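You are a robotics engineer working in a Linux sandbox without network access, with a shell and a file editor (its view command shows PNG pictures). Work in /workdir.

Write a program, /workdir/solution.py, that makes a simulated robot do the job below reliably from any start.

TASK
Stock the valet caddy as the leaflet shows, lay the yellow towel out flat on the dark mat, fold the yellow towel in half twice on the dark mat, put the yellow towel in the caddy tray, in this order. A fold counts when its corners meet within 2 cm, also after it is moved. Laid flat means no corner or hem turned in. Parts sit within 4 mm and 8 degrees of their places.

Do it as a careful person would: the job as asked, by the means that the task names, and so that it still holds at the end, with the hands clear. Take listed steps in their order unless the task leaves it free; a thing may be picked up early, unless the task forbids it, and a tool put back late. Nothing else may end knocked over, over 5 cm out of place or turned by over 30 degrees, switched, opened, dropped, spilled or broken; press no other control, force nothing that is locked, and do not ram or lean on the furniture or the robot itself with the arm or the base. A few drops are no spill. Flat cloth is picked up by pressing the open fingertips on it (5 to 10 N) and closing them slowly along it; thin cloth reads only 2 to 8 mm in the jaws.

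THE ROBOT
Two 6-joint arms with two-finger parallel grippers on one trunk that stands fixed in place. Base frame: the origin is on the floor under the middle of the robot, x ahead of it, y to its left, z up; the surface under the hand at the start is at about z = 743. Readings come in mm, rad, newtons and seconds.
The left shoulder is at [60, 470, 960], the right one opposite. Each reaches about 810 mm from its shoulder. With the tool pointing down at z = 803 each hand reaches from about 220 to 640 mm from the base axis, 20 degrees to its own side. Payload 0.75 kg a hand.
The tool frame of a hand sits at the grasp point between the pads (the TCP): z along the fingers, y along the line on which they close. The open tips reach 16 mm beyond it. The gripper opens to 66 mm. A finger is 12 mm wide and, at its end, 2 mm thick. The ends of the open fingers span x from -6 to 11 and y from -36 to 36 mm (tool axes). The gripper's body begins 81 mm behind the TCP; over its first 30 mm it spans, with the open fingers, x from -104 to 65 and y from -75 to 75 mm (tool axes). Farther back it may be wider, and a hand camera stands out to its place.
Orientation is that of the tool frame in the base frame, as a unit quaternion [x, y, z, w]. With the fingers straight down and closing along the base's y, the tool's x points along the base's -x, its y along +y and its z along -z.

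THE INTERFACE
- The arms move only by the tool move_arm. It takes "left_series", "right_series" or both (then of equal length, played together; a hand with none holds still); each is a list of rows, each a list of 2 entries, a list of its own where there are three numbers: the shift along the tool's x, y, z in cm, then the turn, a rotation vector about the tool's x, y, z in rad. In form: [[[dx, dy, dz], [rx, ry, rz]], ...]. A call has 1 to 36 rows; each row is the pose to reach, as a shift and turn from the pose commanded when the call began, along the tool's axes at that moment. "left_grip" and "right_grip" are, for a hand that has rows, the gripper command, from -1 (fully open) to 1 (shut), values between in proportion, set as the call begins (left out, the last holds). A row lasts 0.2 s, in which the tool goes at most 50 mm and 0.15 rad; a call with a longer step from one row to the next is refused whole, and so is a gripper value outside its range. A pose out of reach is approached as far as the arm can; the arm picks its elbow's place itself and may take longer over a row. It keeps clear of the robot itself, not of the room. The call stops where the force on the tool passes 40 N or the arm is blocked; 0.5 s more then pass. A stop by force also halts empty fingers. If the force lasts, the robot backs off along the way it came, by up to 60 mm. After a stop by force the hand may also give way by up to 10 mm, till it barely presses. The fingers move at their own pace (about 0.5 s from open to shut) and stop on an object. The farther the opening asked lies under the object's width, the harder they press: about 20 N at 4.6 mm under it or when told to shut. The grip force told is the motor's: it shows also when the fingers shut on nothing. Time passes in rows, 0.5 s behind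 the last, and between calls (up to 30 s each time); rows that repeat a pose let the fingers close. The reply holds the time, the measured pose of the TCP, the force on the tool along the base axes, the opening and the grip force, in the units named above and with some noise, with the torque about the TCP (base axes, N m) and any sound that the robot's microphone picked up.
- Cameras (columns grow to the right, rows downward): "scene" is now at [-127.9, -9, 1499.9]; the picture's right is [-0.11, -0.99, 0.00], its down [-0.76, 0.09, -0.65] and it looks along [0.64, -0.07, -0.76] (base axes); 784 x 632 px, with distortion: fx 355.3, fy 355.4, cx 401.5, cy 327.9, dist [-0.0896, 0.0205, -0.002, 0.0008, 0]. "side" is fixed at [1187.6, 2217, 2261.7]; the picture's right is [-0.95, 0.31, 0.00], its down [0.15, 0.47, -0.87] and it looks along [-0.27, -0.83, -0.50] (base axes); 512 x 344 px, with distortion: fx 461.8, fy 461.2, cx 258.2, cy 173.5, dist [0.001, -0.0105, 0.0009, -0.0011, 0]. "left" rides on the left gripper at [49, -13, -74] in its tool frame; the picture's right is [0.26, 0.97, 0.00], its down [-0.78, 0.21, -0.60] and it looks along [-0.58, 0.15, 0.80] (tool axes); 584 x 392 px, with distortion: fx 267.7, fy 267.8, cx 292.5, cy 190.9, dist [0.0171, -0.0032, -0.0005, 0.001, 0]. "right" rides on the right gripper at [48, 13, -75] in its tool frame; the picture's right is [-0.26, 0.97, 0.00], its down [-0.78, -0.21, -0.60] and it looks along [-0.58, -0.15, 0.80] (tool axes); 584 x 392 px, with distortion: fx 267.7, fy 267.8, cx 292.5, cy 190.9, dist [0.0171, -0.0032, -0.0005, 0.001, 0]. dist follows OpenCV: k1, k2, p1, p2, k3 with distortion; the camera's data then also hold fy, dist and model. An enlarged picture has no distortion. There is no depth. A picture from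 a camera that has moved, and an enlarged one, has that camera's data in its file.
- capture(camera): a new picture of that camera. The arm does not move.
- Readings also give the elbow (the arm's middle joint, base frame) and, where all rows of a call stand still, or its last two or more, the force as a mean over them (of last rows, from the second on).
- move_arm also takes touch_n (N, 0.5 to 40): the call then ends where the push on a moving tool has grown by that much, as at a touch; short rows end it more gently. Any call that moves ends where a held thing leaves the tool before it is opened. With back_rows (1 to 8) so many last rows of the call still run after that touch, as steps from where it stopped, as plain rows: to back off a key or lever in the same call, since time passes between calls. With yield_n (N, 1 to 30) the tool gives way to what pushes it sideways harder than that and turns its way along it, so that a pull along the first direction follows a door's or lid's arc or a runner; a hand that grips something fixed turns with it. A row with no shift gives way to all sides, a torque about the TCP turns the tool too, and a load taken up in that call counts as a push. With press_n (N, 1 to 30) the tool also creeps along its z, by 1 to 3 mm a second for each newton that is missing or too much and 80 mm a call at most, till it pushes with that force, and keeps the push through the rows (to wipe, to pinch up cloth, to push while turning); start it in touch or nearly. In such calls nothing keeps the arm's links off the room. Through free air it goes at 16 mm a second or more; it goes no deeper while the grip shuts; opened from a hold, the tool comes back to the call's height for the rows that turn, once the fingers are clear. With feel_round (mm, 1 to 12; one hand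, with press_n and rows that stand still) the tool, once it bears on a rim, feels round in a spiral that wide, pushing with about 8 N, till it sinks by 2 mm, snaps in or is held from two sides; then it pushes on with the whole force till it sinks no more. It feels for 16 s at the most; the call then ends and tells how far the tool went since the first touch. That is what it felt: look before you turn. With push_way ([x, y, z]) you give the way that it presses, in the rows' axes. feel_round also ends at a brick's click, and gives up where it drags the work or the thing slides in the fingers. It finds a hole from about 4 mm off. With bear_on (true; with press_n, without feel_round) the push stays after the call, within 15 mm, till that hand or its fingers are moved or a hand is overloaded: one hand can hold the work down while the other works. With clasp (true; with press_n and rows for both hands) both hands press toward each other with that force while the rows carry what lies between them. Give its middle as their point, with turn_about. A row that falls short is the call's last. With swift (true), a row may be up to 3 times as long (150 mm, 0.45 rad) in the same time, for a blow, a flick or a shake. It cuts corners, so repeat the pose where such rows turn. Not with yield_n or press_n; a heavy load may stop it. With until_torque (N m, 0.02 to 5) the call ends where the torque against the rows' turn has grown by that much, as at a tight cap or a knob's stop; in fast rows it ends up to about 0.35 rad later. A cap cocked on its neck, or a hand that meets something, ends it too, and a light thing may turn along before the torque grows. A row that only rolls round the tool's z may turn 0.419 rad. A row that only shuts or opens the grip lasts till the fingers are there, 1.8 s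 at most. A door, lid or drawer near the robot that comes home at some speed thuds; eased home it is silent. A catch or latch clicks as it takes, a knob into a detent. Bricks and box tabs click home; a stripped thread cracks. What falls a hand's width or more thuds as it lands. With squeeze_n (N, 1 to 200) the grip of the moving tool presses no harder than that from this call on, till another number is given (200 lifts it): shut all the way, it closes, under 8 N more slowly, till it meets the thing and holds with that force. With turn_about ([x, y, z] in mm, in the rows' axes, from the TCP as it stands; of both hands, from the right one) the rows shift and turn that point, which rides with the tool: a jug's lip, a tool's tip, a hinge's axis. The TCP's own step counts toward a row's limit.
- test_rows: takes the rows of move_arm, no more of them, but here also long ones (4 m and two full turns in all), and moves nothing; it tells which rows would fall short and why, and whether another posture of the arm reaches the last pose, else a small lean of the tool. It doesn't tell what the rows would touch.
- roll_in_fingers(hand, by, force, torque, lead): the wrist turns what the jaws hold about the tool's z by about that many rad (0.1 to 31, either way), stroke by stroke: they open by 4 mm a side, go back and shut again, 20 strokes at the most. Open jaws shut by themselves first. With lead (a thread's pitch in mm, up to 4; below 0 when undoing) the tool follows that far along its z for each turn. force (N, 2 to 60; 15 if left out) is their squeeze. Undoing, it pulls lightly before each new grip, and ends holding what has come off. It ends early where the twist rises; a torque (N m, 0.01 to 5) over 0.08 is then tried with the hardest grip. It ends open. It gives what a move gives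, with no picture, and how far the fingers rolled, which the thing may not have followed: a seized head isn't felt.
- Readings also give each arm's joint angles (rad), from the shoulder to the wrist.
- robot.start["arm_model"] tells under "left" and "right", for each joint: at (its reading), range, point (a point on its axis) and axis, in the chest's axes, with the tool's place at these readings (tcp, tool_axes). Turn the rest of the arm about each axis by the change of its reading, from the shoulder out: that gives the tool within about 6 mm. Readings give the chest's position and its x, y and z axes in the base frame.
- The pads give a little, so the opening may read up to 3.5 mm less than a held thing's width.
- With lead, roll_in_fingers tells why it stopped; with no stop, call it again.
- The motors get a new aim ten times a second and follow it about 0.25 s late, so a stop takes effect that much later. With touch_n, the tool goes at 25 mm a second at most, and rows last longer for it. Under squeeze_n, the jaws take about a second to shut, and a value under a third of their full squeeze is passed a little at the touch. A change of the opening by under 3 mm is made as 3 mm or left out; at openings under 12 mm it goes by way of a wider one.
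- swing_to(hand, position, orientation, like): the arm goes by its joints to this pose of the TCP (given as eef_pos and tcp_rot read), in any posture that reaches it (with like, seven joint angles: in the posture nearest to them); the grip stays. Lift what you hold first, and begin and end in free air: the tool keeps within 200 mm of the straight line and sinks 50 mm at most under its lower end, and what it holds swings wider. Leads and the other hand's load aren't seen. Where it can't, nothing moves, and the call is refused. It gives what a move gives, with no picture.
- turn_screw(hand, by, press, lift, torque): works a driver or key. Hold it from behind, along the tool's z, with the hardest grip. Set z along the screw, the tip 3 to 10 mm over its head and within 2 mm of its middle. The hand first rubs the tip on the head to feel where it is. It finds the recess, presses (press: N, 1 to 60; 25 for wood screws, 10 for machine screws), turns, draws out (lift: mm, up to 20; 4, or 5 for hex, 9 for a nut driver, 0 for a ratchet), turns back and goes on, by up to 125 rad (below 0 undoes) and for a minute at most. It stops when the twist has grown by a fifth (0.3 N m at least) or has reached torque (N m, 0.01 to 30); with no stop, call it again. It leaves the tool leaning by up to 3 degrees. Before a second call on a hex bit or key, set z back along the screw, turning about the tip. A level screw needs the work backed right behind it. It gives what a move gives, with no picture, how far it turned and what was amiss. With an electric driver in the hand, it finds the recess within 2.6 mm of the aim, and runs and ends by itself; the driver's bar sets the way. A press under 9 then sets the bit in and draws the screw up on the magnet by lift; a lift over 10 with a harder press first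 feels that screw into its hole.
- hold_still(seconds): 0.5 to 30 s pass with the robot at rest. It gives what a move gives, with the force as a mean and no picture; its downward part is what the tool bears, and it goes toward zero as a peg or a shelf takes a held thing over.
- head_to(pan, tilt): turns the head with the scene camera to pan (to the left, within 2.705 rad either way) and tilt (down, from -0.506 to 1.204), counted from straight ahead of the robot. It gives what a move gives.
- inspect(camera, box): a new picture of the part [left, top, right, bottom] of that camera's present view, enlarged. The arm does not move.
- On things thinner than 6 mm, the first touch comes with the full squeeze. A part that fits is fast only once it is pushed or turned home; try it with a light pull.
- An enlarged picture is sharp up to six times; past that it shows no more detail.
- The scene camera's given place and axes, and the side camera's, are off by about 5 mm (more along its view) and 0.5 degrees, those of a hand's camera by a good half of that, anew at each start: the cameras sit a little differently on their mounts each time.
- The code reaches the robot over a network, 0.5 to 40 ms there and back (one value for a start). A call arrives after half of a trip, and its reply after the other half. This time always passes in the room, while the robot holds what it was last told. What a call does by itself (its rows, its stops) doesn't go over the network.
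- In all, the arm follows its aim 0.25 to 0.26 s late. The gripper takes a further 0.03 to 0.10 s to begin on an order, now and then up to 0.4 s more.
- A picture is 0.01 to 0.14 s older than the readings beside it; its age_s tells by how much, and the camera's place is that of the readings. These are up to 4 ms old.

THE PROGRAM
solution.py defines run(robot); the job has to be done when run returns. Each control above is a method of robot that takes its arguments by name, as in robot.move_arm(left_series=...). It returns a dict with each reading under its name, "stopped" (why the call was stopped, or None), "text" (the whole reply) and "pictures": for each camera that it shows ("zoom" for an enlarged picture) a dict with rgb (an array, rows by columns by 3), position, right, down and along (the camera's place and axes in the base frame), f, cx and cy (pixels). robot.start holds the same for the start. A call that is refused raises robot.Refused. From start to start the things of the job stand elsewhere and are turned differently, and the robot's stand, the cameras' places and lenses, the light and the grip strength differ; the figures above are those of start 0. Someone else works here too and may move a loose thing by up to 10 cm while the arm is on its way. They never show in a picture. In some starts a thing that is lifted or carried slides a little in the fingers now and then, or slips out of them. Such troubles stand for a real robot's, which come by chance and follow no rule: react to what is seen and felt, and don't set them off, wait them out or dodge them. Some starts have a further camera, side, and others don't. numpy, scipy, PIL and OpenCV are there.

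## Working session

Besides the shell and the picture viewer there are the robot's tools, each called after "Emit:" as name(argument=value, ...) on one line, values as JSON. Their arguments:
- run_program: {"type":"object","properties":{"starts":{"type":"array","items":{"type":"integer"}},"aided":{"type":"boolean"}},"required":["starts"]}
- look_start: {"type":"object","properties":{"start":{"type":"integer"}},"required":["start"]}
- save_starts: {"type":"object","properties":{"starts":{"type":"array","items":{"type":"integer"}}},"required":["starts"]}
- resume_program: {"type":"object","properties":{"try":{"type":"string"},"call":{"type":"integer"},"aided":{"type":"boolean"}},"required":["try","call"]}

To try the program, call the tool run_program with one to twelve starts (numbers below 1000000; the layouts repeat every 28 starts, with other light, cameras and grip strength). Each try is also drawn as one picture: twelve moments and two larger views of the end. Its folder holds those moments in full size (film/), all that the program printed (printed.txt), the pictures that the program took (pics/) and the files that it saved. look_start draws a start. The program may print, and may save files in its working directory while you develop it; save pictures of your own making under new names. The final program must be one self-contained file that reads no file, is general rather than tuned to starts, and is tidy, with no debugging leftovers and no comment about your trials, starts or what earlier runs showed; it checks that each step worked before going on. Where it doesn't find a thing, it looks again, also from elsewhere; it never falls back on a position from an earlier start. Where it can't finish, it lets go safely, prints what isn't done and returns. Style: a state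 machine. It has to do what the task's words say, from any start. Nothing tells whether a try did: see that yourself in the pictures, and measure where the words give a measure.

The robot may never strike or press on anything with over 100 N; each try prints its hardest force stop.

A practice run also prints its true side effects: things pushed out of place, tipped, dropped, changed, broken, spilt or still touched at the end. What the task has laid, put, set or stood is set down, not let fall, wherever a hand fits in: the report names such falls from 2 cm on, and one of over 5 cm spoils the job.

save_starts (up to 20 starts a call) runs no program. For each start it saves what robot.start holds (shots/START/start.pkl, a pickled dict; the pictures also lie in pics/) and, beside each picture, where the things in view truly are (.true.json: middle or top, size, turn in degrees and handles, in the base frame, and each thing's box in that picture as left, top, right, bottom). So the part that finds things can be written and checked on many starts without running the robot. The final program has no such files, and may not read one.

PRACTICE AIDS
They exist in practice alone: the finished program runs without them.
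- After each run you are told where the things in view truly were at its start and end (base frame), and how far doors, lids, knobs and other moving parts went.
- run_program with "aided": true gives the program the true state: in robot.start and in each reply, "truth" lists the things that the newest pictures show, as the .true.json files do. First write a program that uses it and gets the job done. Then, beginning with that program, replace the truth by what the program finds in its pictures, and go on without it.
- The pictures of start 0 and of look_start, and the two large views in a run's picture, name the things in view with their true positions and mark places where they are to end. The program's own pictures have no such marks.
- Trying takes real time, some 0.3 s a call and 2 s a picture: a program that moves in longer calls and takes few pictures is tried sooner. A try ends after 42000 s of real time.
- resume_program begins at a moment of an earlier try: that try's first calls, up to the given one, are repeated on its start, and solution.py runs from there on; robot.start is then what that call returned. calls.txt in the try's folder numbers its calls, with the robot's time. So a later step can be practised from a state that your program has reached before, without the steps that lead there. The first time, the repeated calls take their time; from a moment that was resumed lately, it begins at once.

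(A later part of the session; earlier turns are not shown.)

View /workdir/view/a.png

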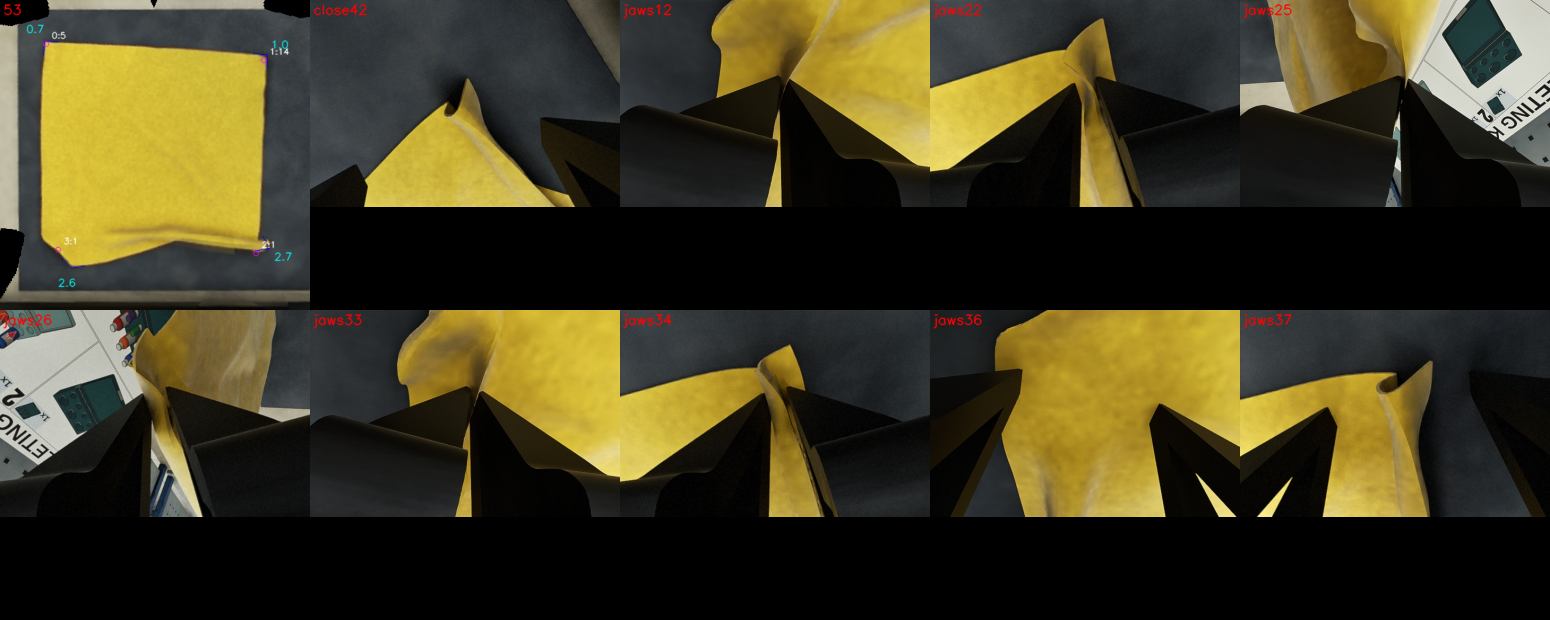

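```bash
cd /workdir && ls && wc -l src/*.py && cat src/00_head.py src/10_geometry.py
```

```text
dev
exp
pics
runs
shots
solution.py
src
start0
view
   31 src/00_head.py
  179 src/10_geometry.py
  309 src/20_arm.py
  140 src/30_calibration.py
  293 src/40_kit.py
  224 src/50_handling.py
  149 src/60_towel.py
  109 src/70_cloth.py
  216 src/80_stock.py
  134 src/90_towel_job.py
 1784 total
"""Stocks the valet caddy, then spreads, folds and stows the yellow towel."""
import copy
import itertools
import math
import re
from collections import Counter
from dataclasses import dataclass, field, replace
from enum import Enum, auto

import cv2
import numpy as np
from scipy import ndimage
from scipy.optimize import least_squares, linear_sum_assignment
from scipy.spatial.transform import Rotation

# Lengths are in mm and angles in rad, in the robot's base frame unless noted.
UP = np.array([0.0, 0.0, 1.0])
MAT_Z = 743.0
BENCH_Z = 740.0
MAT_HALF = np.array([200.0, 210.0])
WORK_AREA = np.array([[-235.0, -480.0], [200.0, 548.0]])    # the bench, from the mat's middle
DECK_X, DECK_Z = 170.0, 835.0       # front edge and top of the robot's own deck
TIP = 16.0                          # the fingertips reach this far beyond the TCP
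FULL_OPENING = 66.0
TRAVEL_Z = 1010.0                   # a held bottle clears the standing ones


class Trouble(Exception):
    """A step did not work out; the state machine decides what to do about it."""


# ---------------------------------------------------------------- geometry

def turned(vector):
    """The rotation matrix of a rotation vector."""
    return cv2.Rodrigues(np.asarray(vector, float))[0]


def turn_of(matrix):
    """The rotation vector of a rotation matrix."""
    return Rotation.from_matrix(matrix).as_rotvec()


def length(vector):
    return np.linalg.norm(vector, axis=-1)


def unit(vector):
    vector = np.asarray(vector, float)
    return vector / (length(vector)[..., None] + 1e-9)


def wrap(angle):
    return (angle + math.pi) % (2 * math.pi) - math.pi


def bearing(vector):
    return math.atan2(vector[1], vector[0])


def heading(angle):
    return np.stack([np.cos(angle), np.sin(angle)], -1)


def across(vector):
    """A plane vector turned a quarter turn to the left."""
    vector = np.asarray(vector, float)
    return np.stack([-vector[..., 1], vector[..., 0]], -1)


def at(xy, z):
    """Plane points raised to the height z."""
    xy = np.asarray(xy, float)[..., :2]
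    return np.concatenate([xy, np.broadcast_to(z, xy.shape[:-1])[..., None]], -1)


@dataclass
class Frame:
    """A position and heading on the bench."""
    origin: np.ndarray
    yaw: float

    def world(self, local):
        local = np.asarray(local, float)
        x = heading(self.yaw)
        return self.origin + local[..., :1] * x + local[..., 1:2] * across(x)

    def local(self, world):
        x = heading(self.yaw)
        offset = np.asarray(world, float)[..., :2] - self.origin
        return np.stack([offset @ x, offset @ across(x)], -1)


@dataclass
class Place:
    """A tool pose: the TCP, the heading the hand camera looks in when the fingers point
    down, and the lean of the fingers from the vertical (direction times angle)."""
    point: np.ndarray
    yaw: float
    lean: np.ndarray = field(default_factory=lambda: np.zeros(2))

    @property
    def axes(self):
        tilt = turned([self.lean[1], -self.lean[0], 0.0])
        return tilt @ turned(self.yaw * UP) @ np.diag([-1.0, 1.0, -1.0])

    @property
    def tip(self):
        return self.point + TIP * self.axes[:, 2]

    def world(self, local):
        return self.point + np.asarray(local, float) @ self.axes.T

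    def local(self, world):
        return (np.asarray(world, float) - self.point) @ self.axes

    def shifted(self, shift):
        return replace(self, point=self.point + shift)

    def at_height(self, z):
        return replace(self, point=at(self.point, z))

    def with_tip(self, tip):
        return self.shifted(tip - self.tip)

    def toward(self, other, share):
        return Place(self.point + share * (other.point - self.point),
                     self.yaw + share * (other.yaw - self.yaw),
                     self.lean + share * (other.lean - self.lean))


class View:
    """A picture with the place and lens of the camera that took it."""

    def __init__(self, picture):
        self.rgb = np.ascontiguousarray(picture["rgb"])
        self.origin = np.array(picture["position"], float)
        u, _, v = np.linalg.svd(np.array([picture["right"], picture["down"], picture["along"]]))
        self.axes = (u @ v).T
        self.lens = np.array([[picture["f"], 0, picture["cx"]],
                              [0, picture.get("fy", picture["f"]), picture["cy"]], [0, 0, 1.0]])
        self.distortion = np.array(picture.get("dist", np.zeros(5)), float)
        self.size = np.array(self.rgb.shape[1::-1])
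        self.free = np.ones(self.rgb.shape[:2], bool)       # not hidden by the fingers

    def project(self, points):
        local = (np.asarray(points, float) - self.origin) @ self.axes
        depth = np.maximum(local[..., 2], 1e-3)
        x, y = local[..., 0] / depth, local[..., 1] / depth
        square = np.minimum(x * x + y * y, 4.0)
        k1, k2, p1, p2, k3 = self.distortion
        gain = 1 + square * (k1 + square * (k2 + square * k3))
        x, y = np.clip(x, -9, 9), np.clip(y, -9, 9)
        u = x * gain + 2 * p1 * x * y + p2 * (square + 2 * x * x)
        v = y * gain + 2 * p2 * x * y + p1 * (square + 2 * y * y)
        return np.stack([u, v], -1) * self.lens.diagonal()[:2] + self.lens[:2, 2]

    def sight(self, pixels):
        """The directions of pixels in the camera's own axes."""
        pixels = np.asarray(pixels, float)
        flat = cv2.undistortPoints(pixels.reshape(-1, 1, 2), self.lens, self.distortion)
        return at(flat.reshape(pixels.shape), 1.0)

    def on_level(self, pixels, z):
        rays = self.sight(pixels) @ self.axes.T
        return self.origin + rays * ((z - self.origin[2]) / np.minimum(rays[..., 2:], -1e-3))

    def sample(self, image, points, outside=0.0):
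        return pick(image, self.project(points), outside)

    def behind(self, bodies):
        """A copy in which convex bodies, each given by points, hide a part of the picture."""
        hidden = np.zeros(self.free.shape, np.uint8)
        for points in bodies:
            pixels = self.project(points).clip(-5000, 5000).round().astype(np.int32)
            cv2.fillConvexPoly(hidden, cv2.convexHull(pixels), 1)
        view = copy.copy(self)
        view.free = self.free & ~grown(hidden, 0.02 * self.lens[0, 0])
        return view

    def sees(self, points):
        return self.sample(self.free.astype(np.float32), points) > 0.99


def pick(image, pixels, outside=0.0):
    """The values of an image at fractional pixels."""
    image = np.asarray(image, np.float32)
    flat = np.asarray(pixels, np.float32).reshape(-1, 2)
    count = len(flat)
    grid = np.resize(flat, (count // 1024 + 1, 1024, 2)) if count else np.zeros((1, 1, 2), np.float32)
    values = cv2.remap(image, grid, None, cv2.INTER_LINEAR, borderValue=(outside,) * 4)
    return values.reshape(-1, *image.shape[2:])[:count].reshape(pixels.shape[:-1] + image.shape[2:])


def blurred(image, sigma):
    return cv2.GaussianBlur(np.asarray(image, np.float32), (0, 0), sigma)


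def disc(radius):
    return cv2.getStructuringElement(cv2.MORPH_ELLIPSE, (2 * int(radius) + 1,) * 2)


def grown(mask, radius):
    return cv2.dilate(mask.astype(np.uint8), disc(radius)) > 0


def shrunk(mask, radius):
    return cv2.erode(mask.astype(np.uint8), disc(radius)) > 0
```

```bash
cd /workdir && cat src/20_arm.py
```

```text
# ---------------------------------------------------------------- the arms

class Arm:
    """One arm's kinematics, with its calibrated joint offsets and its joints' friction."""

    JOINTS = [0, 1, 3, 4, 5, 6]
    LAG_RISING = np.array([3.0, 10.0, 8.0, 3.0, 2.0, 4.0]) / 1000
    LAG_FALLING = np.array([-3.0, -25.0, -6.0, -3.0, -9.0, -4.0]) / 1000
    LOWEST = np.array([-2.0, -1.2, 0.55, -1.5, 0.2, -2.9])
    HIGHEST = np.array([2.0, 1.15, 2.7, 1.5, 2.1, 2.9])

    def __init__(self, name, start):
        model, chest = start["arm_model"][name], np.array(start["chest position"])
        self.name = name
        self.side = 1.0 if name == "left" else -1.0
        self.home = np.array(model["at"])[self.JOINTS]
        self.home_axes = unit(np.array(model["axis"])[self.JOINTS])
        self.home_points = np.array(model["point"])[self.JOINTS] + chest
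        self.home_tcp = np.array(model["tcp"]) + chest
        self.home_tool = Rotation.from_matrix(np.array(model["tool_axes"]).T).as_matrix()
        self.shoulder = self.home_points[1]
        self.offsets = np.zeros(6)      # true joint angles less the readings
        self.mount = np.zeros(6)        # the camera's shift and turn on its mount
        self.lag = np.zeros(6)          # commanded joint angles less the readings
        self.gains = np.ones(3)         # the camera's white balance
        self.load = None                # the part that the fingers hold
        self.read(start)
        self.eye_point = self.eye(View(start["pictures"][name]))[0]

    def read(self, reply):
        rough = np.array(reply[self.name + "_joint angles"])[self.JOINTS]
        self.told_point = np.array(reply[self.name + "_eef_pos"])
        self.told_axes = Rotation.from_quat(reply[self.name + "_tcp_rot"]).as_matrix()
        self.joints = self.refine(self.told_point, self.told_axes, rough)[0]
        self.width = reply[self.name + "_width"]
        self.force = np.array(reply[self.name + "_contact_force"])

    def forward(self, joints):
        """The TCP, the tool's axes and the Jacobian at these joint angles."""
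        turn, shift = np.eye(3), np.zeros(3)
        axes, points = [], []
        for axis, point, angle in zip(self.home_axes, self.home_points, joints - self.home):
            axes.append(turn @ axis)
            points.append(turn @ point + shift)
            turn = turn @ turned(axis * angle)
            shift = points[-1] - turn @ point
        tcp = turn @ self.home_tcp + shift
        jacobian = np.hstack([np.cross(axes, tcp - np.array(points)), axes]).T
        return tcp, turn @ self.home_tool, jacobian

    def refine(self, point, axes, joints):
        for _ in range(20):
            tcp, tool, jacobian = self.forward(joints)
            error = np.r_[point - tcp, turn_of(axes @ tool.T)]
            if length(error[:3]) < 0.05 and length(error[3:]) < 2e-4:
                return joints, True
            step = np.linalg.lstsq(jacobian, error, rcond=None)[0]
            joints = joints + step * min(1.0, 0.5 / np.abs(step).max())
        return joints, False

    def azimuth(self, point):
        return bearing(point[:2] - self.shoulder[:2])

    def solve(self, place, slack=0.0):
        """The joint readings that truly put the tool at a place; None if it is out of reach."""
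        axes = place.axes
        wrist = place.point - length(self.home_tcp - self.home_points[4]) * axes[:, 2]
        if length(wrist - self.shoulder) > length(np.diff(self.home_points[[1, 2, 4]], axis=0)).sum():
            return None
        azimuth = self.azimuth(wrist)
        seed = np.array([-self.side * azimuth, 0.3, 1.3, 0.0, 1.2, self.side * (place.yaw - azimuth)])
        joints, found = self.refine(place.point, axes, seed)
        joints = joints - self.offsets
        within = np.all(joints > self.LOWEST - slack) and np.all(joints < self.HIGHEST + slack)
        return joints if found and within else None

    def reaches(self, *places):
        return all(self.solve(place) is not None for place in places)

    @property
    def place(self):
        """Where the tool truly is."""
        tcp, axes, _ = self.forward(self.joints + self.offsets)
        lean = unit(axes[:2, 2]) * math.acos(np.clip(-axes[2, 2], -1, 1))
        upright = turned([-lean[1], lean[0], 0.0]) @ axes
        near = self.side * (self.joints[5] + self.joints[3] - self.joints[0])
        return Place(tcp, near + wrap(bearing(-upright[:, 0]) - near), lean)

    def lag_after(self, lag, step):
        """The friction's lag once the joints have been asked to turn by a step."""
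        share = np.clip(np.abs(step) / 0.003, 0, 1)
        falling = self.LAG_FALLING.copy()
        falling[1] *= length(self.told_point[:2] - self.shoulder[:2]) / 330
        return lag + share * (np.where(step > 0, self.LAG_RISING, falling) - lag)

    def camera(self, joints, eye, offsets, mount):
        """The true origin and axes of the hand camera; eye is its told place on the tool."""
        tcp, axes, _ = self.forward(joints + offsets)
        return tcp + axes @ (eye[0] + mount[:3]), axes @ turned(mount[3:]) @ eye[1]

    def eye(self, view):
        return self.told_axes.T @ (view.origin - self.told_point), self.told_axes.T @ view.axes

    def finger_outlines(self):
        """For each finger, points in the tool's axes whose hull encloses it."""
        half = self.width / 2
        shape = np.array([[x, y, z] for z, xs, ys in FINGER_SECTIONS for x in xs for y in ys])
        return [(shape + [0, half, 0]) * [1, side, 1] for side in (1, -1)]

    def leaning(self, point, yaw=None, most=0.7, spare=12.0):
        """The most upright place, leaning away from the shoulder, that reaches a point."""
        way = unit(point[:2] - self.shoulder[:2])
        for angle in np.arange(0.0, most + 0.01, 0.05):
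            place = Place(np.array(point, float), bearing(way) if yaw is None else yaw, way * angle)
            if self.reaches(place.shifted(at(way * spare, spare))):
                return place
        raise Trouble(f"the {self.name} hand does not reach {np.round(point)}")

    def aimed(self, target, distance, yaw, lean):
        """The place from which the camera sees a target just beyond the open fingertips."""
        axes = Place(target, yaw, lean).axes
        return Place(target - axes @ (self.eye_point + distance * SIGHT_LINE), yaw, lean)

    def viewpoints(self, target, distance, lowest):
        """Places from which to look down on a target, the best first and each from another side."""
        azimuth, found = self.azimuth(target), []
        for roll in (0.0, 0.8, -0.8, 1.6, -1.6, 2.4, -2.4):
            for outward in np.arange(0.0, 0.9, 0.1):
                lean = outward * heading(azimuth) - 0.3 * heading(azimuth + roll)
                place = self.aimed(target, distance, azimuth + roll, lean)
                if place.point[2] > lowest and self.reaches(place, self.aimed(target, distance, azimuth + roll, 0.9 * lean)):
                    found.append((outward + 0.05 * abs(place.yaw - self.place.yaw), place))
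                    break
        return [place for _, place in sorted(found, key=lambda pair: pair[0])]

    def within_reach(self, place):
        """A place in free air, leaning further out or in if that is needed to reach it."""
        way = unit(place.point[:2] - self.shoulder[:2])
        for angle in sorted(0.05 * np.arange(-10, 29), key=lambda angle: abs(angle - 0.01)):
            leant = replace(place, lean=place.lean + way * angle)
            if self.reaches(leant, leant.shifted(at(way * 8, 0.0))):
                return leant
        raise Trouble(f"the {self.name} hand does not reach {np.round(place.point)}")


SIGHT_LINE = np.array([-0.32, 0.0, 0.947])      # in the tool's axes
# A finger's cross sections in the tool's axes: z, its extent in x, and in y beyond the pad.
FINGER_SECTIONS = [(17.0, (-5.0, 7.0), (0.0, 3.0)),
                   (-14.0, (-8.0, 15.0), (0.0, 14.0)),
                   (-36.0, (-11.0, 17.0), (0.0, 38.0)),
                   (-70.0, (-16.0, 15.0), (0.0, 36.0))]


class Rig:
    """The robot's controls in terms of true places."""

    def __init__(self, robot):
        self.robot = robot
        self.left, self.right = self.arms = [Arm(name, robot.start) for name in ("left", "right")]

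    def other(self, arm):
        return self.right if arm is self.left else self.left

    def _read(self, reply):
        for arm in self.arms:
            arm.read(reply)
        return reply

    def wait(self, seconds):
        self._read(self.robot.hold_still(seconds=seconds))

    @staticmethod
    def _steps(paths, speed):
        """The paths cut into rows, with the same number of rows for each arm."""
        steps = {arm: [] for arm in paths}
        starts = {arm: arm.place for arm in paths}
        for goals in zip(*paths.values()):
            goals = dict(zip(paths, goals))
            count = max(max(length(goal.point - starts[arm].point),
                            330 * length(turn_of(goal.axes @ starts[arm].axes.T)),
                            330 * abs(goal.yaw - starts[arm].yaw))
                        for arm, goal in goals.items()) / (0.2 * speed)
            count = max(1, math.ceil(count))
            for arm, goal in goals.items():
                steps[arm] += [starts[arm].toward(goal, (i + 1) / count) for i in range(count)]
            starts = goals
        return steps

    def move(self, paths, speed=200.0, opening=None, pause=0, **options):
        """Takes each arm through its places (mm a second); returns why it stopped, or None."""
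        paths = {arm: path if isinstance(path, list) else [path] for arm, path in paths.items()}
        plans = {}
        for arm, steps in self._steps(paths, speed).items():
            plans[arm] = [arm.solve(step, slack=0.1) for step in steps + steps[-1:] * pause]
            if any(joints is None for joints in plans[arm]):
                raise Trouble(f"a way is out of the {arm.name} hand's reach")
        first, count = 0, len(next(iter(plans.values())))
        while first < count:
            call = dict(options)
            lags = {}
            for arm, plan in plans.items():
                call[arm.name + "_series"], lags[arm] = self._rows(arm, plan[first:first + 36])
            stopped = self._call(call, plans, opening)
            for arm, lag in lags.items():
                arm.lag = lag * (0.0 if stopped else 1.0)
            brushed = re.search(r"row (\d+).*left the tool", stopped or "")
            if stopped and (not brushed or any(arm.load for arm in plans)):
                return stopped
            first += max(1, int(brushed[1]) - 1) if brushed else 36     # cloth that slides off is no hindrance
        return None

    @staticmethod
    def _rows(arm, plan):
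        """Rows that lead the joints by their friction's lag, and the lag at their end."""
        origin, axes, _ = arm.forward(arm.joints + arm.lag)
        rows, lag, last = [], arm.lag, arm.joints
        shift, turn = np.zeros(3), np.eye(3)
        for joints in plan:
            lag, last = arm.lag_after(lag, joints - last), joints
            tcp, tool, _ = arm.forward(joints + lag)
            step, swing = axes.T @ (tcp - origin) - shift, turn_of(turn.T @ axes.T @ tool)
            share = 1 / max(1.0, length(step) / 49, length(swing) / 0.147)
            shift, turn = shift + share * step, turn @ turned(share * swing)
            rows.append([(shift / 10).tolist(), turn_of(turn).tolist()])
        return rows, lag

    def _call(self, call, arms, opening):
        if opening is not None:
            for arm in arms:
                call[arm.name + "_grip"] = float(np.clip(1 - 2 * opening / FULL_OPENING, -1, 1))
        try:
            reply = self._read(self.robot.move_arm(**call))
        except self.robot.Refused as refusal:
            raise Trouble(f"a move was refused: {refusal}") from None
        return reply["stopped"] or ("out of reach" if "out of reach" in reply["text"] else None)

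    def allows(self, arm, place):
        """Whether the robot lets a hand go straight to a place, which may be near its own deck."""
        origin, axes, _ = arm.forward(arm.joints + arm.lag)
        tcp, tool, _ = arm.forward(arm.solve(place))
        row = [(axes.T @ (tcp - origin) / 10).tolist(), turn_of(axes.T @ tool).tolist()]
        return "fall short" not in self.robot.test_rows(**{arm.name + "_series": [row]})["text"]

    def stay(self, arms, rows=1, opening=None, **options):
        """Rows that stand still, to work the fingers or to press."""
        call = {arm.name + "_series": [[[0, 0, 0], [0, 0, 0]]] * rows for arm in arms}
        return self._call({**call, **options}, arms, opening)

    def press(self, shifts, force, rows, opening=None, **options):
        """Presses hands down while each slides by its shift in all but the last two rows."""
        call = {"press_n": force}
        for arm, shift in shifts.items():
            step = at(shift, 0.0) @ arm.told_axes / 10
            call[arm.name + "_series"] = [[(min(1.0, row / (rows - 2)) * step).tolist(), [0, 0, 0]]
                                          for row in range(1, rows + 1)]
        call["push_way"] = unit(sum(-UP @ arm.told_axes for arm in shifts)).tolist()
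        return self._call({**call, **options}, list(shifts), opening)

    def go(self, paths, **options):
        """A move that has to reach its end."""
        stopped = self.move(paths, **options)
        if stopped:
            raise Trouble(f"a move ended early: {stopped}")

    def settle(self, arm, goal, spot=np.zeros(3), within=1.0, tries=3):
        """Corrects sideways until a spot that rides with the tool stands where the goal has it."""
        for _ in range(tries):
            here = arm.place
            miss = (goal.world(spot) - here.world(spot))[:2]
            trace('  settle', miss, here.point[2] - goal.point[2], length(here.lean - goal.lean) * 1000)  # dev
            if length(miss) < within:
                return
            self.go({arm: here.shifted(at(0.8 * miss, -0.7))}, pause=3)

    def travel(self, arm, goal, height=TRAVEL_Z, **options):
        """Goes up, over and down to a place."""
        here = arm.place
        path = [goal]
        if goal.point[2] < height - 5:
            path.insert(0, arm.within_reach(goal.at_height(height)))
        if here.point[2] < height - 15:
            path.insert(0, arm.within_reach(here.at_height(height)))
        self.go({arm: path}, **options)

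    def rest(self, arm):
        """Draws a hand back to its own side, out of the other's way."""
        goal = Place(at(arm.shoulder[:2] + [270.0, 0.0], TRAVEL_Z + 40), 0.0)
        if length(arm.place.point - goal.point) > 60:
            self.travel(arm, goal)

    def _true_view(self, arm, picture):
        view = View(picture)
        view.rgb = cv2.transform(view.rgb, np.diag(arm.gains))
        view.joints, view.eye = arm.joints, arm.eye(view)
        view.origin, view.axes = arm.camera(arm.joints, view.eye, arm.offsets, arm.mount)
        return view.behind([arm.place.world(outline) for outline in arm.finger_outlines()])

    def look(self, arm):
        return self._true_view(arm, self.robot.capture(camera=arm.name)["pictures"][arm.name])

    def enlarge(self, arm, view, points, margin=0.0):
        """An enlarged picture of the part of a present view that holds the points."""
        pixels = view.project(points).reshape(-1, 2)
        low = np.clip(pixels.min(0) - margin, 0, view.size - 12)
        high = np.clip(pixels.max(0) + margin, low + 10, view.size - 1)
        reply = self.robot.inspect(camera=arm.name, box=[int(v) for v in (*low, *high)])
        return self._true_view(arm, reply["pictures"]["zoom"])
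```

```bash
cd /workdir && cat src/60_towel.py src/70_cloth.py
```

```text
# ---------------------------------------------------------------- seeing the towel

SIDE = 300.0
CLOTH_Z = MAT_Z + 1.5


@dataclass
class Corner:
    """A point of the towel's outline, the ways of its two edges, how far these run straight,
    and how little it looks like a single square corner lying flat."""
    point: np.ndarray
    ways: np.ndarray
    runs: np.ndarray
    flaw: float

    @property
    def inward(self):
        return unit(self.ways.sum(0))


def fit_line(points):
    """A point on the line through some points, and its way from the first to the last."""
    middle = points.mean(0)
    way = np.linalg.svd(points - middle, full_matrices=False)[2][0]
    return middle, way * np.sign(way @ (points[-1] - points[0]))


def crossing(first, second):
    (a, u), (b, v) = first, second
    return a + u * ((b - a) @ across(v)) / (u @ across(v) + 1e-9)


class Outline:
    """The towel from above, pieced together from views, on a grid of 1 mm around a point."""

    def __init__(self, views, around, reach=420):
        self.views = views
        self.low = np.round(around[:2]) - reach
        grid = at(plan_grid(self.low, self.low + 2 * reach, 1.0), CLOTH_Z)
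        total, weights = np.zeros(grid.shape[:2] + (2,)), np.zeros(grid.shape[:2])
        for view in views:
            rays = grid - view.origin
            steep = -unit(rays)[..., 2]
            weight = view.sees(grid) * (steep > 0.6) * (400 * steep / length(rays)) ** 6
            layers = np.dstack([likeness(view.rgb, "yellow"), view.rgb[..., 0] / towel_red(view)])
            total += weight[..., None] * view.sample(layers, grid)
            weights += weight
        yellow, self.shade = np.moveaxis(total / (weights[..., None] + 1e-9), -1, 0)
        self.seen = weights > 0
        labels, count = ndimage.label(grown(shrunk(blurred(yellow, 1.0) > 0.5, 2), 4))
        sizes = np.bincount(labels.ravel(), minlength=2)[1:]
        self.mask = ndimage.binary_fill_holes((labels == sizes.argmax() + 1) & (blurred(yellow, 1.0) > 0.5))
        self.area = float(self.mask.sum())
        self.border = np.zeros((0, 2))
        if self.area > 1000:
            contours = cv2.findContours(self.mask.astype(np.uint8), cv2.RETR_EXTERNAL, cv2.CHAIN_APPROX_NONE)[0]
            points = ndimage.gaussian_filter1d(max(contours, key=len)[:, 0, ::-1].astype(float), 1.5, axis=0, mode="wrap")
            run = np.r_[0, np.cumsum(length(np.diff(points, axis=0)))]
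            self.border = self.low + np.stack([np.interp(np.arange(run[-1]), run, c) for c in points.T], -1)

    def value(self, image, points):
        return pick(image, (np.asarray(points)[..., :2] - self.low)[..., ::-1])

    @property
    def middle(self):
        return self.low + np.argwhere(self.mask).mean(0)

    def cut_off(self):
        """The points of the border beyond which nothing was seen."""
        return self.border[self.value(grown(~self.seen, 6), self.border) > 0.5]

    def corners(self):
        """The outline's points, the most like a flat corner first."""
        border = self.border
        before, after = (unit(np.roll(border, k, 0) - border) for k in (22, -22))
        sharp = (before * after).sum(1) - 2 * (self.value(self.mask, border + 8 * unit(before + after)) < 0.5)
        peaks = np.nonzero((sharp == ndimage.maximum_filter1d(sharp, 41, mode="wrap")) & (sharp > -0.7))[0]
        creases = length(np.dstack(np.gradient(blurred(self.shade, 1.5)))) * shrunk(self.mask, 6)
        found = []
        for peak in peaks:
            arms = [border[(peak + sign * np.arange(5, int(SIDE) + 20)) % len(border)] for sign in (1, -1)]
            lines = [fit_line(arm[:35]) for arm in arms]
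            ways = np.array([way for _, way in lines])
            point = crossing(*lines)
            blunt = length(point - border[peak])
            if blunt > 25:
                point = border[peak]
            sector = point + np.linspace(0, 45, 23)[:, None, None] * unit(np.linspace(*ways, 15))
            crease = np.percentile(self.value(creases, sector), 95)
            unseen = self.value(grown(~self.seen, 6), sector).max()
            parts = [abs(ways[0] @ ways[1]) / 0.25, max(blunt - 2.5, 0) / 3, crease / 0.012, 9 * unseen]
            found.append(Corner(point, ways, np.array([straight_run(point, arm) for arm in arms]), float(length(parts))))
            found[-1].parts = parts  # dev
        return sorted(found, key=lambda corner: corner.flaw)


def straight_run(start, points):
    """How far a row of points keeps to a straight line from its start."""
    for count in range(len(points), 10, -5):
        offsets = points[:count] - start
        if np.abs(offsets @ across(unit(offsets[-1]))).max() < 2 + 0.03 * count:
            return float(length(offsets[-1]))
    return 0.0


def towel_red(view):
    """The red of the towel where it is well lit."""
    reds = view.rgb[..., 0][likeness(view.rgb, "yellow") > 0.5]
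    return float(np.percentile(reds, 70)) if len(reds) > 50 else 200.0


def glance(rig, arm, target):
    """The towel's outline near a point, as one hand sees it from two sides."""
    views = []
    for place in arm.viewpoints(at(target, CLOTH_Z), 330, HOVER_Z + 20)[:2]:
        rig.travel(arm, place, height=HOVER_Z + 40, opening=FULL_OPENING, pause=2)
        views.append(rig.look(arm))
    keep('scan', views, around=target)  # dev
    outline = Outline(views, target)
    if len(outline.border) == 0:
        raise Trouble("the towel is not where it was laid")
    return outline


def scan(rig, arms, around, distance=430.0):
    """Looks down on the towel near a point till its whole outline has been seen."""
    views, target, used = [], np.array(around[:2], float), Counter()
    for _ in range(6):
        arm = min(arms, key=lambda arm: length(target - arm.shoulder[:2]))
        places = arm.viewpoints(at(target, CLOTH_Z), distance, HOVER_Z + 40)
        if not places:
            break
        if rig.other(arm) in arms:
            rig.rest(rig.other(arm))
        key = tuple(np.round(target / 80))
        rig.travel(arm, places[used[key] % len(places)], height=HOVER_Z + 40, opening=FULL_OPENING, pause=2)
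        used[key] += 1
        views.append(rig.look(arm))
        outline = Outline(views, around)
        gaps = outline.cut_off()
        if len(gaps) == 0:
            keep('scan', views, around=around)  # dev
            return outline
        farthest = gaps[length(gaps - outline.middle).argmax()]
        target = gaps[length(gaps - farthest) < 120].mean(0)
    keep('scan', views, around=around)  # dev
    raise Trouble("the towel is not to be seen whole")


# ---------------------------------------------------------------- handling the towel

PINCH_OPENING = 48.0
PINCH_GAP = 4.0         # the outer finger comes down this far outside the hem
CORNER_INSET = 16.0
PRESS = 6.0             # newtons
STILL = np.zeros(2)


def pinch_places(arm, point, inward, level, least_lean=0.0, opening=PINCH_OPENING):
    """The places, one for each way round of the hand, that set one fingertip on the cloth and
    the other just outside its edge."""
    tip = at(point + (opening / 2 - PINCH_GAP) * inward, level)
    azimuth, found = arm.azimuth(tip), []
    for quarter in (math.pi / 2, -math.pi / 2):
        yaw = azimuth + wrap(bearing(inward) + quarter - azimuth)
        outward = heading(yaw) * np.sign(math.cos(yaw - azimuth))
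        for lean in np.arange(least_lean, 0.86, 0.05):
            place = Place(tip, yaw, lean * outward).with_tip(tip)
            if arm.reaches(place, place.shifted(at(6 * heading(azimuth), 25.0))):
                found.append(place)
                break
    return found


def press_down(rig, arm, place, opening):
    """Brings the fingertips down on a place until they press there."""
    rig.travel(arm, arm.within_reach(place.shifted(55 * UP)), height=HOVER_Z + 30, opening=opening, pause=1)
    rig.go({arm: place.shifted(32 * UP)}, speed=60, pause=2)
    for height in (20, 10, 3):
        if arm.place.tip[2] > place.tip[2] + height + 3:
            rig.move({arm: arm.place.with_tip(place.tip + height * UP)}, speed=40, pause=2)
        trace('  down', arm.place.tip - place.tip, (arm.place.lean - place.lean) * 1000)  # dev
    for _ in range(4):
        before = arm.place.tip[2]
        rig.press({arm: STILL}, PRESS, rows=6)
        trace('  pressed', arm.place.tip - place.tip, arm.force, (arm.place.lean - place.lean) * 1000)  # dev
        if arm.force[2] > 5 and (arm.place.tip[2] > before - 0.7 or arm.place.tip[2] < place.tip[2] + 1):
            break


def pinch(rig, arm, place, opening=PINCH_OPENING, sweep=STILL):
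    """Presses the open fingertips down at a place and closes them along the cloth."""
    press_down(rig, arm, place, opening)
    rig.press({arm: sweep}, PRESS, rows=7, opening=0.0, squeeze_n=12)
    trace('  pinched', arm.place.tip - place.tip, arm.width)  # dev
    rig.go({arm: arm.place.with_tip(at(arm.place.tip, place.tip[2] + 10))}, speed=50)
    jaws(rig, arm)  # dev
    if arm.width < 0.7:
        raise Trouble("the fingers did not catch the towel")


def lead(rig, tracks, yaws=None, speed=130.0, pause=1, leans=None):
    """Takes the fingertips that hold the towel through points, turning the hands evenly to
    their last yaws and leaning them no more than their reach asks."""
    tracks = {arm: np.vstack([arm.place.tip, points]) for arm, points in tracks.items()}
    legs = np.max([length(np.diff(points, axis=0)) for points in tracks.values()], 0) + 1e-3
    marks = np.r_[0, np.cumsum(legs)]
    stops = np.concatenate([np.linspace(a, b, math.ceil((b - a) / (0.2 * speed)) + 1)[1:]
                            for a, b in zip(marks, marks[1:])])
    paths = {}
    for arm, points in tracks.items():
        start = arm.place
        end = replace(start, yaw=(yaws or {}).get(arm, start.yaw), lean=(leans or {}).get(arm, np.zeros(2)))
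        paths[arm] = []
        for stop in stops:
            tip = np.array([np.interp(stop, marks, column) for column in points.T])
            paths[arm].append(arm.within_reach(start.toward(end, stop / marks[-1]).with_tip(tip)).with_tip(tip))
    rig.go(paths, speed=1.5 * speed, pause=pause)
    if any(arm.width < 0.5 for arm in tracks):
        raise Trouble("the towel slipped out of the fingers")


def let_lie(rig, outwards):
    """Opens the hands and draws each up and outward off the towel."""
    rig.stay(list(outwards), 3, opening=30.0)
    rig.go({arm: arm.within_reach(arm.place.shifted(at(12 * way, 45.0))) for arm, way in outwards.items()}, speed=60)


def span(rig):
    return float(length(rig.left.place.tip - rig.right.place.tip))


def abreast(rig, middles, width, way=np.array([0.0, 1.0])):
    """Tracks for both hands, a width apart about the middles, the left one along the way."""
    return {arm: np.asarray(middles) + arm.side * width / 2 * at(way, 0.0) for arm in rig.arms}


def stretch(rig, most):
    """Draws the right hand away from the left till the towel between them is just taut."""
    left, right = rig.arms
    way, pulls = unit(right.place.tip - left.place.tip), []
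    while span(rig) < most:
        rig.go({right: right.place.shifted(8 * way)}, speed=40, pause=1)
        pulls.append((left.force - right.force) @ way / 2)
        trace('  stretch', span(rig), pulls[-1])  # dev
        if pulls[-1] > min(pulls) + 3.0:
            break
    return span(rig) - 8


def laying(start, end, drop):
    """The track on which cloth that hangs this far below the fingertips is drawn out flat, its
    low end trailing from the first touch on."""
    way, slide = unit(end - start), length(end - start) - drop
    curve = [(0.29, 0.6, 0.87), (0.55, 0.75, 0.68), (0.81, 0.85, 0.41), (0.94, 0.95, 0.21), (1.0, 1.0, 0.05)]
    return np.array([at(start + (a * drop + b * slide) * way, MAT_Z + c * drop) for a, b, c in curve])
```

```bash
cd /workdir && cat src/90_towel_job.py; cat exp/cm.py
```

```text
HEM_GRIP = 22.0         # a pinch holds the cloth about this far from its edge
ALONG_Y = np.array([0.0, 1.0])


def hand_turned(arm, places, turn):
    """Of the places for a pinch, the one from which the wrist best makes a turn."""
    if not places:
        raise Trouble(f"the {arm.name} hand does not reach the towel")
    return min(places, key=lambda place: abs(place.yaw + turn + 0.8 * arm.side))


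class Job(Stocking):
    """The further states, which spread, fold and stow the towel."""

    def __init__(self, robot):
        super().__init__(robot)
        self.towel = None       # its outline as last seen
        self.turns = {}         # for each hand that holds the towel, the yaw at which to lay it

    @property
    def near_edge(self):
        """The middle of the near hem of the towel as it is to lie: on the mat and in reach."""
        x, y = self.mat.origin
        return np.array([max(x - MAT_HALF[0] + 20, DECK_X + 75), np.clip(0.0, y - 35, y + 35)])

    def find_towel(self):
        around = self.towel.middle if self.towel else self.mat.world([100.0, 370.0])
        self.towel = scan(self.rig, self.rig.arms, around, 430 if self.towel else 330)
        towel('scan')  # dev
        return State.DRAW_OUT

    def draw_out(self):
        """Hangs the towel from its best corner and draws it out along the bench."""
        rig, left = self.rig, self.rig.left
        corner = next(corner for corner in self.towel.corners()
                      if pinch_places(left, corner.point, corner.inward, CLOTH_Z))
        trace('corner', corner.point, corner.flaw, corner.parts)  # dev
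        turn = wrap(-math.pi / 2 - bearing(corner.inward))
        level = self.level_at(corner.point) + 1.5
        place = hand_turned(left, pinch_places(left, corner.point, corner.inward, level), turn + 0.4)
        rig.rest(rig.right)
        pinch(rig, left, place)
        drop = math.sqrt(2) * SIDE - HEM_GRIP
        start = np.array([max(self.mat.origin[0] - 100, 340), max(self.mat.origin[1] - 130, -130)])
        lead(rig, {left: [at(place.tip[:2] + 50 * corner.inward, MAT_Z + drop + 15)]}, speed=160)
        lead(rig, {left: [at(start, MAT_Z + drop + 15)]}, {left: place.yaw + turn}, pause=4)
        track = [at(start + [0, y], MAT_Z + z) for y, z in ((100, drop - 45), (470, 40), (530, 25))]
        lead(rig, {left: track})
        towel('kite')  # dev
        return State.DOUBLE

    def double(self):
        """Takes a hem near the towel's far tip with the other hand and lays the towel down
        doubled, so that a corner next to the first one stands out."""
        rig, (left, right) = self.rig, self.rig.arms
        held = left.place.tip[:2]
        outline = glance(rig, right, held - [0, SIDE * 1.25])
        tip = length(outline.border - held).argmax()
        axis, options = unit(held - outline.border[tip]), []
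        for sign in (1, -1):
            point, way = fit_line(outline.border[(tip + sign * np.arange(55, 86)) % len(outline.border)])
            inward = across(way) * np.sign(outline.value(outline.mask, point + 10 * across(way)) - 0.5)
            places = pinch_places(right, point, inward, CLOTH_Z)
            if places:
                options.append((abs((point - outline.border[tip]) @ across(axis)), places))
        pinch(rig, right, hand_turned(right, max(options, key=lambda option: option[0])[1] if options else [], 0.0))
        drop, width = 0.77 * SIDE, span(rig) - 2
        middle = at((left.place.tip + right.place.tip) / 2 - [0, 60, 0], MAT_Z + drop + 25)
        start = np.array([self.near_edge[0] - 15, self.near_edge[1] + 20])
        lead(rig, abreast(rig, [middle, at(start + [40, 15], middle[2])], width), pause=1)
        width = stretch(rig, 400.0)
        lead(rig, abreast(rig, [at(start, middle[2] - 10)], width), pause=3)
        towel('hang1')  # dev
        lead(rig, abreast(rig, laying(start, start + [drop + 50, 0], drop), width), speed=110)
        let_lie(rig, {right: -ALONG_Y})
        towel('triangle')  # dev
        return State.TAKE_SECOND

    def take_second(self):
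        """Takes the corner next to the one that the left hand holds."""
        rig, (left, right) = self.rig, self.rig.arms
        held = left.place.tip[:2]
        outline = glance(rig, right, held - [0.6 * SIDE, 0.65 * SIDE])
        corners = [corner for corner in outline.corners() if abs(length(corner.point - held) - 0.92 * SIDE) < 45]
        trace('second', [(c.point, c.flaw, c.runs, length(c.point - held)) for c in corners[:2]])  # dev
        if not corners:
            raise Trouble("no second corner of the towel stands out")
        corner = corners[0]
        hem, inward = sorted(corner.ways, key=lambda way: -way @ (held - corner.point))
        turn = wrap(-bearing(inward))
        place = hand_turned(right, pinch_places(right, corner.point + CORNER_INSET * hem, inward, CLOTH_Z), turn)
        pinch(rig, right, place)
        self.turns = {left: left.place.yaw + math.pi / 4, right: place.yaw + turn}
        self.away = -1.0
        return State.SPREAD

    def spread(self):
        """Lifts the towel by two corners and lays it out flat."""
        rig, (left, right) = self.rig, self.rig.arms
        drop, way = SIDE - HEM_GRIP, unit((left.place.tip - right.place.tip)[:2])
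        top, width = MAT_Z + drop + 20, min(span(rig), SIDE - 55)
        end = self.near_edge + [HEM_GRIP, 0]
        start = end + [drop + 50, 0]
        middle = at((left.place.tip + right.place.tip) / 2, top)
        lead(rig, abreast(rig, [middle], width, way))
        lead(rig, abreast(rig, [at(end + [170, 10], top)], width), self.turns)
        width = stretch(rig, SIDE)
        lead(rig, abreast(rig, [at(start, top)], width), pause=4)
        towel('hang2'); scene(self.mat, 'p_hang2', 900., (200, 300, 160))  # dev
        lead(rig, abreast(rig, laying(start, end, drop), width), speed=110)
        towel('laid2'); trace(left.place.tip, right.place.tip); keep('p_end', [rig.look(left), rig.look(right)])  # dev
        let_lie(rig, {arm: np.array([-1.0, 0.0]) for arm in rig.arms})
        self.towel = scan(rig, rig.arms, end + [drop / 2, 0])
        towel('flat?')  # dev
        return State.DONE


def run_job(job, state):
    while state is not State.DONE:
        try:
            trace('==', state.name)  # dev
            if job.caddy: save_job(job)  # dev
            state = getattr(job, state.name.lower())()
        except Trouble as trouble:
            trace('TROUBLE', trouble)  # dev
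            print(state.name, str(trouble)[:60])
            job.failures[state] += 1
            if sum(job.failures.values()) > 5 or state.value > State.CHECK_STOCK.value:
                return
            job.let_go()
            if state in (State.HAND_OVER, State.SEAT_PART, State.CHECK_STOCK):
                state = State.FIND_CADDY


Dev.jaws=True
X=np.array([1.,0]); Y=ALONG_Y
def box_of(o):
    c,(w,h),a=cv2.minAreaRect(o.border.astype(np.float32)); a=math.radians(a)
    if abs(wrap(2*a))>math.pi/2: w,h,a=h,w,a+math.pi/2
    return Frame(np.array(c),wrap(2*a)/2),np.array([w,h])
def place_at(arm,p,axis,level,yaw0,least=0.):
    return min(pinch_places(arm,p,axis,level,least,2*PINCH_GAP),key=lambda q:abs(q.yaw-yaw0))
def tilted(place,way,angle): return replace(place,lean=place.lean+angle*np.asarray(way)).with_tip(place.tip)
def view(rig,arm,p,tag):
    o=glance(rig,arm,np.array(p,float)); towel(tag); return o
def quad_of(o,F,sz):
    """lines of the four edges in box order: +x,+y,-x,-y ; returns corners (++,-+,--,+-)"""
    loc=F.local(o.border); lines=[]
    for ax,sg in ((0,1),(1,1),(0,-1),(1,-1)):
        m=(sg*loc[:,ax]>sz[ax]/2-35)&(np.abs(loc[:,1-ax])<sz[1-ax]/2-36)
        P=o.border[m]; P=P[np.argsort(loc[m,1-ax])]; lines.append(fit_line(P))
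    return np.array([crossing(lines[i],lines[(i+1)%4]) for i in range(4)])
def fold_dist(c):
    d=length(c[:,None]-c[None]); return np.round(d[np.triu_indices(4,1)])
def closeup(rig,arm,p,yaw,lean,dist=150,half=35,tag='close'):
    pl=arm.aimed(np.array(p,float),dist,yaw,np.array(lean,float)); rig.travel(arm,pl,height=HOVER_Z+20,opening=FULL_OPENING,pause=2)
    v=rig.look(arm); P=np.array(p)+half*np.array([[1,1,0],[1,-1,0],[-1,1,0],[-1,-1,0],[0,0,.6]]); keep(tag,rig.enlarge(arm,v,P))
def laying2(start,way,drop,slide,low=7.):
    pts=[(0.35*slide,drop),(0.2*drop+0.7*slide,0.85*drop),(0.5*drop+0.85*slide,0.68*drop),(0.8*drop+0.9*slide,0.41*drop),(0.94*drop+0.95*slide,0.21*drop),(drop+slide,low)]
    return np.array([at(start+a*way,MAT_Z+z) for a,z in pts])
def unpinch(rig,shifts,op=56.):
    for a in shifts:
        for _ in range(3):
            z=a.place.tip[2]; rig.press({a:STILL},PRESS,rows=5)
            if a.force[2]>5 and a.place.tip[2]>z-0.7: break
    trace('landed',*[a.place.tip for a in shifts]); [jaws(rig,a) for a in shifts]
    rig.press(shifts,PRESS,rows=9,opening=op); trace('opened',*[(a.place.tip,a.force[2]) for a in shifts]); [jaws(rig,a) for a in shifts]
    rig.go({a:a.within_reach(a.place.shifted(50*UP)) for a in shifts},speed=70)
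```

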